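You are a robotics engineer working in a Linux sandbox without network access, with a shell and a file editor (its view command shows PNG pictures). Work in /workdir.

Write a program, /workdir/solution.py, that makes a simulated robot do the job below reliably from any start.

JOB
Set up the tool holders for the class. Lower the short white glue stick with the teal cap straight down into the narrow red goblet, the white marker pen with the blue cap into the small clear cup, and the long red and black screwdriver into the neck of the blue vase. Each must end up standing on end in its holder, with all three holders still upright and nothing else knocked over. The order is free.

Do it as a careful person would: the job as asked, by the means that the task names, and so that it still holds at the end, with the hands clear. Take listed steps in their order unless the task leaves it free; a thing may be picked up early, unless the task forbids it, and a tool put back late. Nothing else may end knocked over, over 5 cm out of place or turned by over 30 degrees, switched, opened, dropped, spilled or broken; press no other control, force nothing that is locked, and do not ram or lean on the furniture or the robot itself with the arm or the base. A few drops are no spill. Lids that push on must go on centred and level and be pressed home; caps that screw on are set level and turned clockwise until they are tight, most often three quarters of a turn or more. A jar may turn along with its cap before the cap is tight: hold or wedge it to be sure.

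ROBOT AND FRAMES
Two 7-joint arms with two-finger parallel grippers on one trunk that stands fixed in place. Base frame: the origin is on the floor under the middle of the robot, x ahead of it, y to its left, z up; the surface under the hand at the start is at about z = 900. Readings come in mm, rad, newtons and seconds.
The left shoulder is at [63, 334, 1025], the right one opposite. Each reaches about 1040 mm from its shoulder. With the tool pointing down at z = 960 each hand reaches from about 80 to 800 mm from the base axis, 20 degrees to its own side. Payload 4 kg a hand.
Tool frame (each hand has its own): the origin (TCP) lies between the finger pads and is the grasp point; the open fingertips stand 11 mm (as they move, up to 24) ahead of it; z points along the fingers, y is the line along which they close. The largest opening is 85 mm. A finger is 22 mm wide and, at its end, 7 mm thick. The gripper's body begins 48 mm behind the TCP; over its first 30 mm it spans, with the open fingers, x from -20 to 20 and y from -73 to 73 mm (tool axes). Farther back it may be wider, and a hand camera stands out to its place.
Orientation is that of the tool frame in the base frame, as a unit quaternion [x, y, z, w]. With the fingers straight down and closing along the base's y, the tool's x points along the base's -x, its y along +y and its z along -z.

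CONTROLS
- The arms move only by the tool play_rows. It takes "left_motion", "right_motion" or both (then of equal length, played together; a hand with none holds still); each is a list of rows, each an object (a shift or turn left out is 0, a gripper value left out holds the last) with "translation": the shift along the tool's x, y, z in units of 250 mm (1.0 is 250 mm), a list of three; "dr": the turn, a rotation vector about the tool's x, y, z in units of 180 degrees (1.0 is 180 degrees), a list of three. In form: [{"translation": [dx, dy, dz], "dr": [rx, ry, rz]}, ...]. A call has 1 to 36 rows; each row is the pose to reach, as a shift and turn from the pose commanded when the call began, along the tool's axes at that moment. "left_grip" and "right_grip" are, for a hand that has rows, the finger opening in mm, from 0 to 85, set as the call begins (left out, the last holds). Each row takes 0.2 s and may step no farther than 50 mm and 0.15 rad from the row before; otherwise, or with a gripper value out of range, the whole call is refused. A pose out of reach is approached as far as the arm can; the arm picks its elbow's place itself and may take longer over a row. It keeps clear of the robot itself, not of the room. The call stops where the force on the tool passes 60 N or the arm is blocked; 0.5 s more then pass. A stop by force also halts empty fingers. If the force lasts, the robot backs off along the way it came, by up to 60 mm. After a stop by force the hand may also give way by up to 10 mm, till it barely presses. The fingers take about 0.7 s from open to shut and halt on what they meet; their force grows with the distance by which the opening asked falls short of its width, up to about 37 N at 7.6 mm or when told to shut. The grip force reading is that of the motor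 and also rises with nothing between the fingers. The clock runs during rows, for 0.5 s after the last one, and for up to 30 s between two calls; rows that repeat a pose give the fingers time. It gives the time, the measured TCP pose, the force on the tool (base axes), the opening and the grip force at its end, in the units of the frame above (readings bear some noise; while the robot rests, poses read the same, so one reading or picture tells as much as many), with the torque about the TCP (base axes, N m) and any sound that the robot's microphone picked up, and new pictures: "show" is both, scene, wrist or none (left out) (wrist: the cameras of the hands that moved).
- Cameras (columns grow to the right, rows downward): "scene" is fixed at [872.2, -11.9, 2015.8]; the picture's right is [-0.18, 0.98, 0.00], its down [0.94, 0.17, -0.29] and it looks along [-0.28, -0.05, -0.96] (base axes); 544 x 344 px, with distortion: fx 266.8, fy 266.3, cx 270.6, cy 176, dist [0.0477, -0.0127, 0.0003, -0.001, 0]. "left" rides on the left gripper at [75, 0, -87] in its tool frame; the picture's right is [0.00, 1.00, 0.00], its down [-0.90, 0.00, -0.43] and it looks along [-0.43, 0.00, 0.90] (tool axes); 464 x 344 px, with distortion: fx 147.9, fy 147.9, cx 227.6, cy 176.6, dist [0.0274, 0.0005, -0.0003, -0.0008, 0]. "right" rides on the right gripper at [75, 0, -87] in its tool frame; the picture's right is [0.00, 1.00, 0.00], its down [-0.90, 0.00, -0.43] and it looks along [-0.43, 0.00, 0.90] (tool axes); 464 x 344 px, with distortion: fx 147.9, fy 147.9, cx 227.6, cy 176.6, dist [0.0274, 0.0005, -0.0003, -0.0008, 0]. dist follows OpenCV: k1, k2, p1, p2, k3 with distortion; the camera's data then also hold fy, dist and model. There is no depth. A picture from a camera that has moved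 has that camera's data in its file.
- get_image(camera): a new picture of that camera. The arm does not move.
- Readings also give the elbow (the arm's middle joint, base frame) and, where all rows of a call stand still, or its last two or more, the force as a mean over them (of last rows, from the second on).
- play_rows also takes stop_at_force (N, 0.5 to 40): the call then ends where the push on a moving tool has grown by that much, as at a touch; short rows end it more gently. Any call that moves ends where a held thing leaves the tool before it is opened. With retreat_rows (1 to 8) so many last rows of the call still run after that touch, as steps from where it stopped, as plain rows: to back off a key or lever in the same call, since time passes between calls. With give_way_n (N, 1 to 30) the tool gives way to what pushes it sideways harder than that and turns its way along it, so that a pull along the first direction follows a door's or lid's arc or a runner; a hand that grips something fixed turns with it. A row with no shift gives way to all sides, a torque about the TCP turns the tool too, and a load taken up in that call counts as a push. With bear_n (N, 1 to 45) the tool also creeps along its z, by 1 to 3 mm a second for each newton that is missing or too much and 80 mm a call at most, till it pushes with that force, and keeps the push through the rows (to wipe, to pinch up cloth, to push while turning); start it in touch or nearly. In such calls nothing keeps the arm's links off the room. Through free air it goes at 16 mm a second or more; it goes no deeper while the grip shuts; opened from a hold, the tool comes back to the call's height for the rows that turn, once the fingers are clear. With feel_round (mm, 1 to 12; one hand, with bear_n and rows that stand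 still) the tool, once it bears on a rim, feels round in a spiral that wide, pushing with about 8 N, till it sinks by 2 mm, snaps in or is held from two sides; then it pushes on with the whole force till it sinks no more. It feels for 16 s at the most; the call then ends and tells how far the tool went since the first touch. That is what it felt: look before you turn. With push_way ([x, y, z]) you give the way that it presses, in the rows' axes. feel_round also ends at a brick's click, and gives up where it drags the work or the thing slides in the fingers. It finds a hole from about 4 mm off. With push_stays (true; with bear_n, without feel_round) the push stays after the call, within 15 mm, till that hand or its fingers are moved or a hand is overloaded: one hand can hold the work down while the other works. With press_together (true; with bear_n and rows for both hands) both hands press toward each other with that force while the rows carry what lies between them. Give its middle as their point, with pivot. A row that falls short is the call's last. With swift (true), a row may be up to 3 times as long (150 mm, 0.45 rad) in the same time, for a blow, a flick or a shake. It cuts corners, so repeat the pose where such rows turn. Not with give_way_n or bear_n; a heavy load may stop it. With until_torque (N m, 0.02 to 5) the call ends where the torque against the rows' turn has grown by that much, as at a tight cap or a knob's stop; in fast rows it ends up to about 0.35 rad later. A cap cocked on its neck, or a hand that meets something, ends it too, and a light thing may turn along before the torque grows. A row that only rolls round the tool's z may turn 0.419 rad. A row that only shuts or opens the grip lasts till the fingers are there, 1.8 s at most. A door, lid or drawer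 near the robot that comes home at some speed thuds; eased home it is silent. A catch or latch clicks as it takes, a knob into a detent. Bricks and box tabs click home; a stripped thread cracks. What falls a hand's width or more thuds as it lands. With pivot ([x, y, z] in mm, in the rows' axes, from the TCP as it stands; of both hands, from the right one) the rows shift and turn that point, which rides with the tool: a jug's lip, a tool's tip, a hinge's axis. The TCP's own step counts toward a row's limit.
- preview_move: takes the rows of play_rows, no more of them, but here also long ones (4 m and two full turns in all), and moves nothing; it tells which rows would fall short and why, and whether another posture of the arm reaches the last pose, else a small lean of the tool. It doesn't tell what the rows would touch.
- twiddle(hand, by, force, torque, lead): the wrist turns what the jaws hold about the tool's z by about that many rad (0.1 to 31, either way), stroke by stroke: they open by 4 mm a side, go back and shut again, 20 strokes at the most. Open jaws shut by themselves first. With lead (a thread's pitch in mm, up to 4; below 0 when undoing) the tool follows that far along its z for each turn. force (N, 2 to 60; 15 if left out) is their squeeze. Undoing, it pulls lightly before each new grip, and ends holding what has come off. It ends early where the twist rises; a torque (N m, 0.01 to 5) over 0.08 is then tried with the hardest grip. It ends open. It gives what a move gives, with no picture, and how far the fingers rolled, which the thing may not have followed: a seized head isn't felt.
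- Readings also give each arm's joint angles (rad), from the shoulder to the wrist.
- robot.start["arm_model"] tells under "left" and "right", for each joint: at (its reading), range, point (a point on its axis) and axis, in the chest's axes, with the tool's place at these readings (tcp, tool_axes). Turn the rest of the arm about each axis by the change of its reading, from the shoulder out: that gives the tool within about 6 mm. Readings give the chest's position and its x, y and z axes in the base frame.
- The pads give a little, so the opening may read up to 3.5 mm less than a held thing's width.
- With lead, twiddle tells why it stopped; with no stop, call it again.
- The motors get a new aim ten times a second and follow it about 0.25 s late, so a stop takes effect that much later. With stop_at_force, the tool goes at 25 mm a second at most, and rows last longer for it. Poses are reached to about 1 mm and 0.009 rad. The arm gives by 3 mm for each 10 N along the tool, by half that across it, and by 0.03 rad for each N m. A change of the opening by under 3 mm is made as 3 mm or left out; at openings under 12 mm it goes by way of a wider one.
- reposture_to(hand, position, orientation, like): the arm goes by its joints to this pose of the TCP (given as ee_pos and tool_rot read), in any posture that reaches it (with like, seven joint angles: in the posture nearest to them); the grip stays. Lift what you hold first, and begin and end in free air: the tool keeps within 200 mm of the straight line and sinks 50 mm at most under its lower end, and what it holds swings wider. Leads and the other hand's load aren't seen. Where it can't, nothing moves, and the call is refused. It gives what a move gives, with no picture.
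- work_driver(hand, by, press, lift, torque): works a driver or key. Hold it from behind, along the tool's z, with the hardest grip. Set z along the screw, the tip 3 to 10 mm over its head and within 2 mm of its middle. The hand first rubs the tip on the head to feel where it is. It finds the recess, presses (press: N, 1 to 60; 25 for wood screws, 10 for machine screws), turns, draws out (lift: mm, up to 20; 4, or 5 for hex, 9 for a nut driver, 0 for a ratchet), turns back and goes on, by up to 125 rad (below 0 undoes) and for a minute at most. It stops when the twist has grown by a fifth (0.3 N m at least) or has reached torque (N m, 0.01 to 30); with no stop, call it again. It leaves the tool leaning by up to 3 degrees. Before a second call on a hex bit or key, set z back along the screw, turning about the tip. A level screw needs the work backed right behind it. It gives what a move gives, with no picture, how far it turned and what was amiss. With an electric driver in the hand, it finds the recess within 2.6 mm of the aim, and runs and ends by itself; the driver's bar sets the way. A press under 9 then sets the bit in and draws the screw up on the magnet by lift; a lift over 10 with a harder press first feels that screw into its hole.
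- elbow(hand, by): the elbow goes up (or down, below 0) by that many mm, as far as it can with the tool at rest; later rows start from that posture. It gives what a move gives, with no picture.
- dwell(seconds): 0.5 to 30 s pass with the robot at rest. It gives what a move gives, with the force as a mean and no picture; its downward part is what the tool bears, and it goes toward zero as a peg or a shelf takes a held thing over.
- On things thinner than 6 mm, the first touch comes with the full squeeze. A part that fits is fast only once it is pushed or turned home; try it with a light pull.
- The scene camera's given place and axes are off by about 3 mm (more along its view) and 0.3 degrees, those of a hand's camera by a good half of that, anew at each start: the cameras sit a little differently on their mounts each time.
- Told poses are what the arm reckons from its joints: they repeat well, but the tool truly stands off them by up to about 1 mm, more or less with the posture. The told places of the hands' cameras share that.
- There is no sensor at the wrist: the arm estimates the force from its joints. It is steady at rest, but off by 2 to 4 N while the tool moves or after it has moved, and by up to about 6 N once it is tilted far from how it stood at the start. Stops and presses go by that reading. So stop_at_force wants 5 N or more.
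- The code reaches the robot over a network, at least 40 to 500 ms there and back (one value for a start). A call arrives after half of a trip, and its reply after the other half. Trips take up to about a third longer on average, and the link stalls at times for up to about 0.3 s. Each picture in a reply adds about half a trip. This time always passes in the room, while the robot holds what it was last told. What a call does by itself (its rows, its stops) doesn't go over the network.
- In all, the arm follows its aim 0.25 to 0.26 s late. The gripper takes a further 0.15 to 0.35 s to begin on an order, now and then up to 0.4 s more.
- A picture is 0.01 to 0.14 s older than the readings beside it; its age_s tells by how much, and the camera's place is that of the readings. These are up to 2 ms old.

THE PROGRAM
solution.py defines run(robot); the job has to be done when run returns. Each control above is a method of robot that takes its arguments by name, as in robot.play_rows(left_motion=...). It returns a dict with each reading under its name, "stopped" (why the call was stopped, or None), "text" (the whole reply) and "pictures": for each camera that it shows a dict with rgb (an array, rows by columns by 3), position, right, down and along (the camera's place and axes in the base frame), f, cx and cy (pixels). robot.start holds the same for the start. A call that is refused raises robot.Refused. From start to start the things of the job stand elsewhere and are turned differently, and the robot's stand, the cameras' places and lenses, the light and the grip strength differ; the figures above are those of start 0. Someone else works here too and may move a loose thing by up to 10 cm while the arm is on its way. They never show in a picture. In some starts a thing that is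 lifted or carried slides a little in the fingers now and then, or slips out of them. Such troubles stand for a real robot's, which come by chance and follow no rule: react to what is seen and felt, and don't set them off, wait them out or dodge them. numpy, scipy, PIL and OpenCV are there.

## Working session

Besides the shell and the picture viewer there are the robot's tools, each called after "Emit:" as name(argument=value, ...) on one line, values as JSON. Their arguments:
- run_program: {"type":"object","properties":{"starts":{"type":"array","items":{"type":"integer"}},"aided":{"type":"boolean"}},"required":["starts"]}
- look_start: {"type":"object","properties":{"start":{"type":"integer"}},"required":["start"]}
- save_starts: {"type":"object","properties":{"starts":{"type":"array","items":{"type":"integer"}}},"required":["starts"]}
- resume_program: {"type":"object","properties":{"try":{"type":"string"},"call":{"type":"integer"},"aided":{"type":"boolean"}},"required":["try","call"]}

Start 0 reads:
time: 0.0
left_ee_pos: [363.4, 97.2, 1245.0]
left_tool_rot: [0.0, 1.0, 0.0, 0.0]
left_ft_force: [0.0, 0.0, 0.0]
left_torque: [0.0, 0.0, 0.0]
left_width: 85.1
left_grip_force: 0.0
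left_joint angles: [0.648, 0.22, -0.005, 0.963, 0.0, 1.96, 2.489]
left_elbow: [135.9, 279.0, 1436.2]
right_ee_pos: [347.4, -145.0, 1244.6]
right_tool_rot: [0.002, 1.0, -0.001, 0.001]
right_ft_force: [0.0, 0.0, 0.0]
right_torque: [0.0, 0.0, 0.0]
right_width: 85.1
right_grip_force: 0.1
right_joint angles: [0.513, 0.115, -0.07, 1.094, 0.01, 1.932, 2.56]
right_elbow: [103.9, -310.9, 1442.9]
chest position: [-0.1, 0.1, 1024.9]
chest axes: [[1.0, -0.0002, 0.0], [0.0002, 1.0, 0.0], [0.0, 0.0, 1.0]]
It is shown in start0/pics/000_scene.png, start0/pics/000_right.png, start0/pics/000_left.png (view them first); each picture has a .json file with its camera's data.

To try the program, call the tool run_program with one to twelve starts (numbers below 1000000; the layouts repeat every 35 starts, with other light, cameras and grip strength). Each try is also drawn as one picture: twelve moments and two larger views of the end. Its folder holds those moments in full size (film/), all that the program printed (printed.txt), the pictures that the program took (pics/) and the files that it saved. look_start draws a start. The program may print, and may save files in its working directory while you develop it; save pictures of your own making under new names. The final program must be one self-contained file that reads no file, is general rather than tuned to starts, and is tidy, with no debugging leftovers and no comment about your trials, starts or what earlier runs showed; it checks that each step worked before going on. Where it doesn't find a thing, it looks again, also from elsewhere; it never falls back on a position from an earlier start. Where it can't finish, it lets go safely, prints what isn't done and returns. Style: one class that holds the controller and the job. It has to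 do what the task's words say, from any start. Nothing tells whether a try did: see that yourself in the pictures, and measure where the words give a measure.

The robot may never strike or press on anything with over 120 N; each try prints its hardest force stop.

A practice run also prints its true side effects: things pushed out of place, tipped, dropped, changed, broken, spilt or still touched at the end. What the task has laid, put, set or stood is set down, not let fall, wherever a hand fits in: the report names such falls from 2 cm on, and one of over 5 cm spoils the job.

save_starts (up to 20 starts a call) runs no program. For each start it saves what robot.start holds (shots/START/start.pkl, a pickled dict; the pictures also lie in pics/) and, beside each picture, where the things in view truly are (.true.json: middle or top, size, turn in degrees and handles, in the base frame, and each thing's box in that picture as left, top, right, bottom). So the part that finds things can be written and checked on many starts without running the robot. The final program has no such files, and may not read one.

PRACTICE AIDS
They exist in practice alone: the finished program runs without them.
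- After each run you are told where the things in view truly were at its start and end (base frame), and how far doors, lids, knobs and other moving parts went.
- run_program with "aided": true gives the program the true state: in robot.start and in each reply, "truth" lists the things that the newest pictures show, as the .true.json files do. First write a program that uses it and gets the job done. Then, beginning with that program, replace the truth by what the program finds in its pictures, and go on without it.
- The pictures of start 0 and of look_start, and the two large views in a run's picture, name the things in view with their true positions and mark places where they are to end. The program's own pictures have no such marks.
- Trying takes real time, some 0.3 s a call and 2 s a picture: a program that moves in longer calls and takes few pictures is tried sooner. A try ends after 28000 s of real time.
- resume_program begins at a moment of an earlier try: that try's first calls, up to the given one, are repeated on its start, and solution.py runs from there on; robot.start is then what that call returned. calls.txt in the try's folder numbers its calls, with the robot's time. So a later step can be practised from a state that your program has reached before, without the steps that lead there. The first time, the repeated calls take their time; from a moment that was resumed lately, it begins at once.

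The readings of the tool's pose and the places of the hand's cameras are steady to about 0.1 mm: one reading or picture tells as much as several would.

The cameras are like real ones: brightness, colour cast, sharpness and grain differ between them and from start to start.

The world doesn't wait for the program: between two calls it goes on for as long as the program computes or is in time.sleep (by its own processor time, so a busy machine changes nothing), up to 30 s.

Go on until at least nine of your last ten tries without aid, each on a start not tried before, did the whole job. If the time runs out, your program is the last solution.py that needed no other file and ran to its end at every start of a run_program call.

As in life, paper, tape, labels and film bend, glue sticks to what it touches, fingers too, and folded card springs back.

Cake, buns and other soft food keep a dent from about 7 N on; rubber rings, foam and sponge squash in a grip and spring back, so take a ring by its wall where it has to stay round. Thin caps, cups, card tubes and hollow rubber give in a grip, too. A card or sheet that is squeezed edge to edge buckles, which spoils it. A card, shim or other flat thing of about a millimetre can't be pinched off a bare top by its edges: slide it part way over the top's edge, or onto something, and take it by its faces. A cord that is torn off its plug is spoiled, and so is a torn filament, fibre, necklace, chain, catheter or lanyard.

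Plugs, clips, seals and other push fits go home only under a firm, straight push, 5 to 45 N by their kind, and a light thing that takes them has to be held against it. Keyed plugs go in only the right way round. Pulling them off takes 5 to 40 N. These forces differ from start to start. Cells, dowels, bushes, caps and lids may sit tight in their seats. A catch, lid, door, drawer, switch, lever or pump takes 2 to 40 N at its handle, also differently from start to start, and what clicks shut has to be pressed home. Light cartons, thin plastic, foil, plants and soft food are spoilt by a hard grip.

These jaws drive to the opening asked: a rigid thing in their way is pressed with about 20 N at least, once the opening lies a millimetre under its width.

```bash
cd /workdir && ls -laR . | head -50 && cat start0/pics/*.json && nproc && python3 -c "import cv2, scipy, numpy; print(cv2.__version__, scipy.__version__, numpy.__version__)"; pip list 2>/dev/null
```

```text
.:
total 16
drwxr-xr-x  4 agent agent 4096 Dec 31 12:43 .
drwxr-xr-x 22 root  root  4096 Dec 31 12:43 ..
drwxr-xr-x  2 agent agent 4096 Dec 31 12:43 pics
drwxr-xr-x  3 agent agent 4096 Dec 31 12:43 start0

./pics:
total 8
drwxr-xr-x 2 agent agent 4096 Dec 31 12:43 .
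drwxr-xr-x 4 agent agent 4096 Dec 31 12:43 ..

./start0:
total 12
drwxr-xr-x 3 agent agent 4096 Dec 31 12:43 .
drwxr-xr-x 4 agent agent 4096 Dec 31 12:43 ..
drwxr-xr-x 2 agent agent 4096 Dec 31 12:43 pics

./start0/pics:
total 792
drwxr-xr-x 2 agent agent   4096 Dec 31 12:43 .
drwxr-xr-x 3 agent agent   4096 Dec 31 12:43 ..
-rw-r--r-- 1 agent agent    269 Jan  1  1970 000_left.json
-rw-r--r-- 1 agent agent 221755 Jan  1  1970 000_left.png
-rw-r--r-- 1 agent agent    275 Jan  1  1970 000_right.json
-rw-r--r-- 1 agent agent 263729 Jan  1  1970 000_right.png
-rw-r--r-- 1 agent agent    272 Jan  1  1970 000_scene.json
-rw-r--r-- 1 agent agent 295172 Jan  1  1970 000_scene.png
{"position": [287.9, 97.4, 1332.8], "right": [0.0002, 1.0, 0.0005], "down": [0.9033, -0.0004, 0.429], "along": [0.429, 0.0004, -0.9033], "f": 147.9, "cx": 227.6, "cy": 176.6, "fy": 147.9, "dist": [0.0274, 0.0005, -0.0003, -0.0008, 0], "model": "radial", "age_s": 0.076}{"position": [271.4, -144.7, 1332.2], "right": [0.0027, 1.0, -0.0004], "down": [0.9023, -0.0022, 0.4312], "along": [0.4312, -0.0014, -0.9023], "f": 147.9, "cx": 227.6, "cy": 176.6, "fy": 147.9, "dist": [0.0274, 0.0005, -0.0003, -0.0008, 0], "model": "radial", "age_s": 0.074}{"position": [872.2, -11.9, 2015.8], "right": [-0.176, 0.9844, 0.0], "down": [0.9428, 0.1686, -0.2875], "along": [-0.283, -0.0506, -0.9578], "f": 266.8, "cx": 270.6, "cy": 176.0, "fy": 266.3, "dist": [0.0477, -0.0127, 0.0003, -0.001, 0], "model": "radial", "age_s": 0.085}2
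4.12.0 1.16.1 2.3.5
```

View /workdir/start0/pics/000_scene.png

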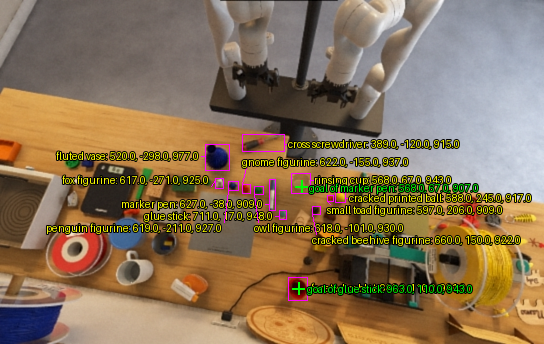

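View /workdir/start0/pics/000_right.png

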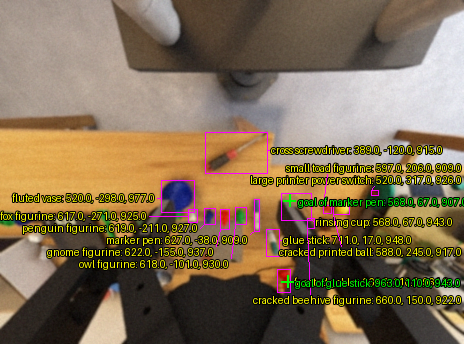

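View /workdir/start0/pics/000_left.png

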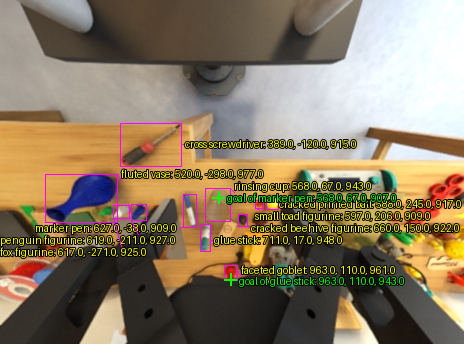

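Emit:
save_starts(starts=[0,1,2,3,4,5,6,7,8,9,10,11,12,13,14,15,16,17,18,19])

```text
shots/0: start.pkl, pics/000_scene.true.json, pics/000_right.true.json, pics/000_left.true.json
shots/1: start.pkl, pics/000_scene.true.json, pics/000_right.true.json, pics/000_left.true.json
shots/2: start.pkl, pics/000_scene.true.json, pics/000_right.true.json, pics/000_left.true.json
shots/3: start.pkl, pics/000_scene.true.json, pics/000_right.true.json, pics/000_left.true.json
shots/4: start.pkl, pics/000_scene.true.json, pics/000_right.true.json, pics/000_left.true.json
shots/5: start.pkl, pics/000_scene.true.json, pics/000_right.true.json, pics/000_left.true.json
shots/6: start.pkl, pics/000_scene.true.json, pics/000_right.true.json, pics/000_left.true.json
shots/7: start.pkl, pics/000_scene.true.json, pics/000_right.true.json, pics/000_left.true.json
shots/8: start.pkl, pics/000_scene.true.json, pics/000_right.true.json, pics/000_left.true.json
shots/9: start.pkl, pics/000_scene.true.json, pics/000_right.true.json, pics/000_left.true.json
shots/10: start.pkl, pics/000_scene.true.json, pics/000_right.true.json, pics/000_left.true.json
shots/11: start.pkl, pics/000_scene.true.json, pics/000_right.true.json, pics/000_left.true.json
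shots/12: start.pkl, pics/000_scene.true.json, pics/000_right.true.json, pics/000_left.true.json
shots/13: start.pkl, pics/000_scene.true.json, pics/000_right.true.json, pics/000_left.true.json
shots/14: start.pkl, pics/000_scene.true.json, pics/000_right.true.json, pics/000_left.true.json
shots/15: start.pkl, pics/000_scene.true.json, pics/000_right.true.json, pics/000_left.true.json
shots/16: start.pkl, pics/000_scene.true.json, pics/000_right.true.json, pics/000_left.true.json
shots/17: start.pkl, pics/000_scene.true.json, pics/000_right.true.json, pics/000_left.true.json
shots/18: start.pkl, pics/000_scene.true.json, pics/000_right.true.json, pics/000_left.true.json
shots/19: start.pkl, pics/000_scene.true.json, pics/000_right.true.json, pics/000_left.true.json
```

Emit:
save_starts(starts=[20,21,22,23,24,25,26,27,28,29,30,31,32,33,34,35,36,37,38,39])

```text
shots/20: start.pkl, pics/000_scene.true.json, pics/000_right.true.json, pics/000_left.true.json
shots/21: start.pkl, pics/000_scene.true.json, pics/000_right.true.json, pics/000_left.true.json
shots/22: start.pkl, pics/000_scene.true.json, pics/000_right.true.json, pics/000_left.true.json
shots/23: start.pkl, pics/000_scene.true.json, pics/000_right.true.json, pics/000_left.true.json
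shots/24: start.pkl, pics/000_scene.true.json, pics/000_right.true.json, pics/000_left.true.json
shots/25: start.pkl, pics/000_scene.true.json, pics/000_right.true.json, pics/000_left.true.json
shots/26: start.pkl, pics/000_scene.true.json, pics/000_right.true.json, pics/000_left.true.json
shots/27: start.pkl, pics/000_scene.true.json, pics/000_right.true.json, pics/000_left.true.json
shots/28: start.pkl, pics/000_scene.true.json, pics/000_right.true.json, pics/000_left.true.json
shots/29: start.pkl, pics/000_scene.true.json, pics/000_right.true.json, pics/000_left.true.json
shots/30: start.pkl, pics/000_scene.true.json, pics/000_right.true.json, pics/000_left.true.json
shots/31: start.pkl, pics/000_scene.true.json, pics/000_right.true.json, pics/000_left.true.json
shots/32: start.pkl, pics/000_scene.true.json, pics/000_right.true.json, pics/000_left.true.json
shots/33: start.pkl, pics/000_scene.true.json, pics/000_right.true.json, pics/000_left.true.json
shots/34: start.pkl, pics/000_scene.true.json, pics/000_right.true.json, pics/000_left.true.json
shots/35: start.pkl, pics/000_scene.true.json, pics/000_right.true.json, pics/000_left.true.json
shots/36: start.pkl, pics/000_scene.true.json, pics/000_right.true.json, pics/000_left.true.json
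shots/37: start.pkl, pics/000_scene.true.json, pics/000_right.true.json, pics/000_left.true.json
shots/38: start.pkl, pics/000_scene.true.json, pics/000_right.true.json, pics/000_left.true.json
shots/39: start.pkl, pics/000_scene.true.json, pics/000_right.true.json, pics/000_left.true.json
```

```bash
cd /workdir && ls shots shots/0 shots/0/pics && cat shots/0/pics/000_scene.true.json && python3 -c "
import pickle
d=pickle.load(open('shots/0/start.pkl','rb'))
for k,v in d.items():
    if k=='pictures':
        for c,p in v.items():
            print(c,{a:(b.shape if hasattr(b,'shape') else b) for a,b in p.items()})
    else: print(k,repr(v))
"
```

```text
shots:
0
1
10
11
12
13
14
15
16
17
18
19
2
20
21
22
23
24
25
26
27
28
29
3
30
31
32
33
34
35
36
37
38
39
4
5
6
7
8
9

shots/0:
pics
start.pkl

shots/0/pics:
000_left.json
000_left.png
000_left.true.json
000_right.json
000_right.png
000_right.true.json
000_scene.json
000_scene.png
000_scene.true.json
{"time_s": 0.0, "things": [{"name": "marker pen", "centre": [627.0, -38.0, 909.0], "size": [135.0, 20.0, 18.0], "yaw": -174.0, "tilt": 0, "foot_top_z": [900.0, 918.0], "box": [269, 179, 275, 210]}, {"name": "rinsing cup", "centre": [568.0, 67.0, 943.0], "size": [72.0, 70.0, 85.0], "yaw": -47.0, "tilt": 0, "foot_top_z": [900.0, 985.0], "box": [291, 173, 310, 193]}, {"name": "glue stick", "centre": [711.0, 17.0, 948.0], "size": [25.0, 24.0, 97.0], "yaw": 161.0, "tilt": 0, "foot_top_z": [900.0, 997.0], "box": [279, 210, 286, 219]}, {"name": "faceted goblet", "centre": [963.0, 110.0, 961.0], "size": [66.0, 63.0, 122.0], "yaw": 125.0, "tilt": 0, "foot_top_z": [900.0, 1022.0], "box": [288, 277, 307, 300]}, {"name": "cross screwdriver", "centre": [389.0, -120.0, 915.0], "size": [204.0, 34.0, 31.0], "yaw": 122.0, "tilt": 0, "foot_top_z":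 [900.0, 931.0], "handles": [[419.0, -168.0, 915.0]], "box": [242, 134, 284, 151]}, {"name": "fluted vase", "centre": [520.0, -298.0, 977.0], "size": [99.0, 95.0, 154.0], "yaw": -177.0, "tilt": 0, "foot_top_z": [900.0, 1054.0], "box": [205, 144, 229, 170]}, {"name": "gnome figurine", "centre": [622.0, -155.0, 937.0], "size": [34.0, 31.0, 74.0], "yaw": -105.0, "tilt": 0, "foot_top_z": [900.0, 974.0], "box": [242, 184, 250, 193]}, {"name": "large printer power switch", "centre": [520.0, 317.0, 926.0], "handles": [[520.0, 316.0, 926.0]], "moves": "slides", "axis": [1.0, 0.0, 0.0], "now": 0.0, "shut_open": [0.0, 9.0]}, {"name": "owl figurine", "centre": [618.0, -101.0, 930.0], "size": [37.0, 35.0, 60.0], "yaw": -80.0, "tilt": 0, "foot_top_z": [900.0, 960.0], "box": [254, 186, 263, 194]}, {"name": "small toad figurine", "centre": [597.0, 206.0, 909.0], "size": [23.0, 24.0, 18.0], "yaw": 26.0, "tilt": 0, "foot_top_z": [900.0, 918.0], "box": [327, 195, 333, 201]}, {"name": "cracked printed ball", "centre": [588.0, 245.0, 917.0], "size": [40.0, 40.0, 35.0], "yaw": 109.0, "tilt": 0, "foot_top_z": [900.0, 935.0], "box": [335, 192, 345, 202]}, {"name": "penguin figurine", "centre": [619.0, -211.0, 927.0], "size": [40.0, 34.0, 54.0], "yaw": -70.0, "tilt": 0, "foot_top_z": [900.0, 954.0], "box": [228, 181, 238, 190]}, {"name": "fox figurine", "centre": [617.0, -271.0, 925.0], "size": [35.0, 41.0, 50.0], "yaw": -100.0, "tilt": 0, "foot_top_z": [900.0, 950.0], "box": [215, 178, 223, 188]}, {"name": "cracked beehive figurine", "centre": [660.0, 150.0, 922.0], "size": [33.0, 32.0, 44.0], "yaw": 52.0, "tilt": 0, "foot_top_z": [900.0, 944.0], "box": [312, 206, 320, 214]}]}stopped None
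text 'time: 0.0\nleft_ee_pos: [363.4, 97.2, 1245.0]\nleft_tool_rot: [0.0, 1.0, 0.0, 0.0]\nleft_ft_force: [0.0, 0.0, 0.0]\nleft_torque: [0.0, 0.0, 0.0]\nleft_width: 85.1\nleft_grip_force: 0.0\nleft_joint angles: [0.648, 0.22, -0.005, 0.963, 0.0, 1.96, 2.489]\nleft_elbow: [135.9, 279.0, 1436.2]\nright_ee_pos: [347.4, -145.0, 1244.6]\nright_tool_rot: [0.002, 1.0, -0.001, 0.001]\nright_ft_force: [0.0, 0.0, 0.0]\nright_torque: [0.0, 0.0, 0.0]\nright_width: 85.1\nright_grip_force: 0.1\nright_joint angles: [0.513, 0.115, -0.07, 1.094, 0.01, 1.932, 2.56]\nright_elbow: [103.9, -310.9, 1442.9]\nchest position: [-0.1, 0.1, 1024.9]\nchest axes: [[1.0, -0.0002, 0.0], [0.0002, 1.0, 0.0], [0.0, 0.0, 1.0]]'
time 0.0
left_ee_pos [363.4, 97.2, 1245.0]
left_tool_rot [0.0, 1.0, 0.0, 0.0]
left_ft_force [0.0, 0.0, 0.0]
left_torque [0.0, 0.0, 0.0]
left_width 85.1
left_grip_force 0.0
left_joint angles [0.648, 0.22, -0.005, 0.963, 0.0, 1.96, 2.489]
left_elbow [135.9, 279.0, 1436.2]
right_ee_pos [347.4, -145.0, 1244.6]
right_tool_rot [0.002, 1.0, -0.001, 0.001]
right_ft_force [0.0, 0.0, 0.0]
right_torque [0.0, 0.0, 0.0]
right_width 85.1
right_grip_force 0.1
right_joint angles [0.513, 0.115, -0.07, 1.094, 0.01, 1.932, 2.56]
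right_elbow [103.9, -310.9, 1442.9]
chest position [-0.1, 0.1, 1024.9]
chest axes [[1.0, -0.0002, 0.0], [0.0002, 1.0, 0.0], [0.0, 0.0, 1.0]]
scene {'position': (3,), 'right': (3,), 'down': (3,), 'along': (3,), 'f': 266.8, 'cx': 270.6, 'cy': 176.0, 'fy': 266.3, 'dist': (5,), 'model': 'radial', 'age_s': 0.085, 'rgb': (344, 544, 3)}
right {'position': (3,), 'right': (3,), 'down': (3,), 'along': (3,), 'f': 147.9, 'cx': 227.6, 'cy': 176.6, 'fy': 147.9, 'dist': (5,), 'model': 'radial', 'age_s': 0.074, 'rgb': (344, 464, 3)}
left {'position': (3,), 'right': (3,), 'down': (3,), 'along': (3,), 'f': 147.9, 'cx': 227.6, 'cy': 176.6, 'fy': 147.9, 'dist': (5,), 'model': 'radial', 'age_s': 0.076, 'rgb': (344, 464, 3)}
arm_model {'left': {'at': [0.64804, 0.21904, -0.00436, 0.96325, 0.00087, 1.95948, 2.48971], 'range': [[-3.05433, 3.05433], [-2.19911, 2.19911], [-3.05433, 3.05433], [0.03491, 2.53073], [-3.05433, 3.05433], [-2.04204, 2.04204], [-3.05433, 3.05433]], 'point': [[60.0, 330.0, -128.4], [63.2, 334.3, 0.0], [103.6, 311.8, 205.4], [136.1, 279.1, 410.7], [285.6, 157.0, 489.7], [363.4, 97.4, 529.8], [363.3, 97.2, 362.3]], 'axis': [[0.0, 0.0, -1.0], [0.6037, 0.7972, 0.0], [0.1733, -0.1312, 0.9761], [0.6071, 0.7946, -0.001], [0.7356, -0.5615, 0.3788], [0.6068, 0.7948, -0.0002], [-0.0002, -0.0001, -1.0]], 'slides': [False, False, False, False, False, False, False], 'tcp': [363.3, 97.2, 220.3], 'tool_axes': [[-1.0, 0.0001, 0.0002], [0.0001, 1.0, -0.0001], [-0.0002, -0.0001, -1.0]]}, 'right': {'at': [0.51225, 0.11537, -0.06999, 1.09345, 0.01082, 1.93173, 2.5611], 'range': [[-3.05433, 3.05433], [-2.19911, 2.19911], [-3.05433, 3.05433], [0.03491, 2.53073], [-3.05433, 3.05433], [-2.04204, 2.04204], [-3.05433, 3.05433]], 'point': [[60.0, -330.0, -128.4], [62.6, -334.7, 0.0], [86.9, -328.4,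 209.0], [104.5, -311.2, 418.0], [264.1, -199.2, 491.9], [347.0, -144.9, 529.4], [347.2, -144.9, 362.0]], 'axis': [[0.0, 0.0, 1.0], [-0.4902, 0.8716, 0.0], [-0.1003, -0.0564, -0.9934], [-0.5495, 0.8355, 0.0081], [-0.7829, -0.5115, -0.3543], [-0.5463, 0.8376, -0.002], [-0.0021, 0.0011, 1.0]], 'slides': [False, False, False, False, False, False, False], 'tcp': [347.5, -145.1, 219.9], 'tool_axes': [[-1.0, 0.0026, -0.0021], [0.0026, 1.0, -0.0011], [0.0021, -0.0011, -1.0]]}}
```

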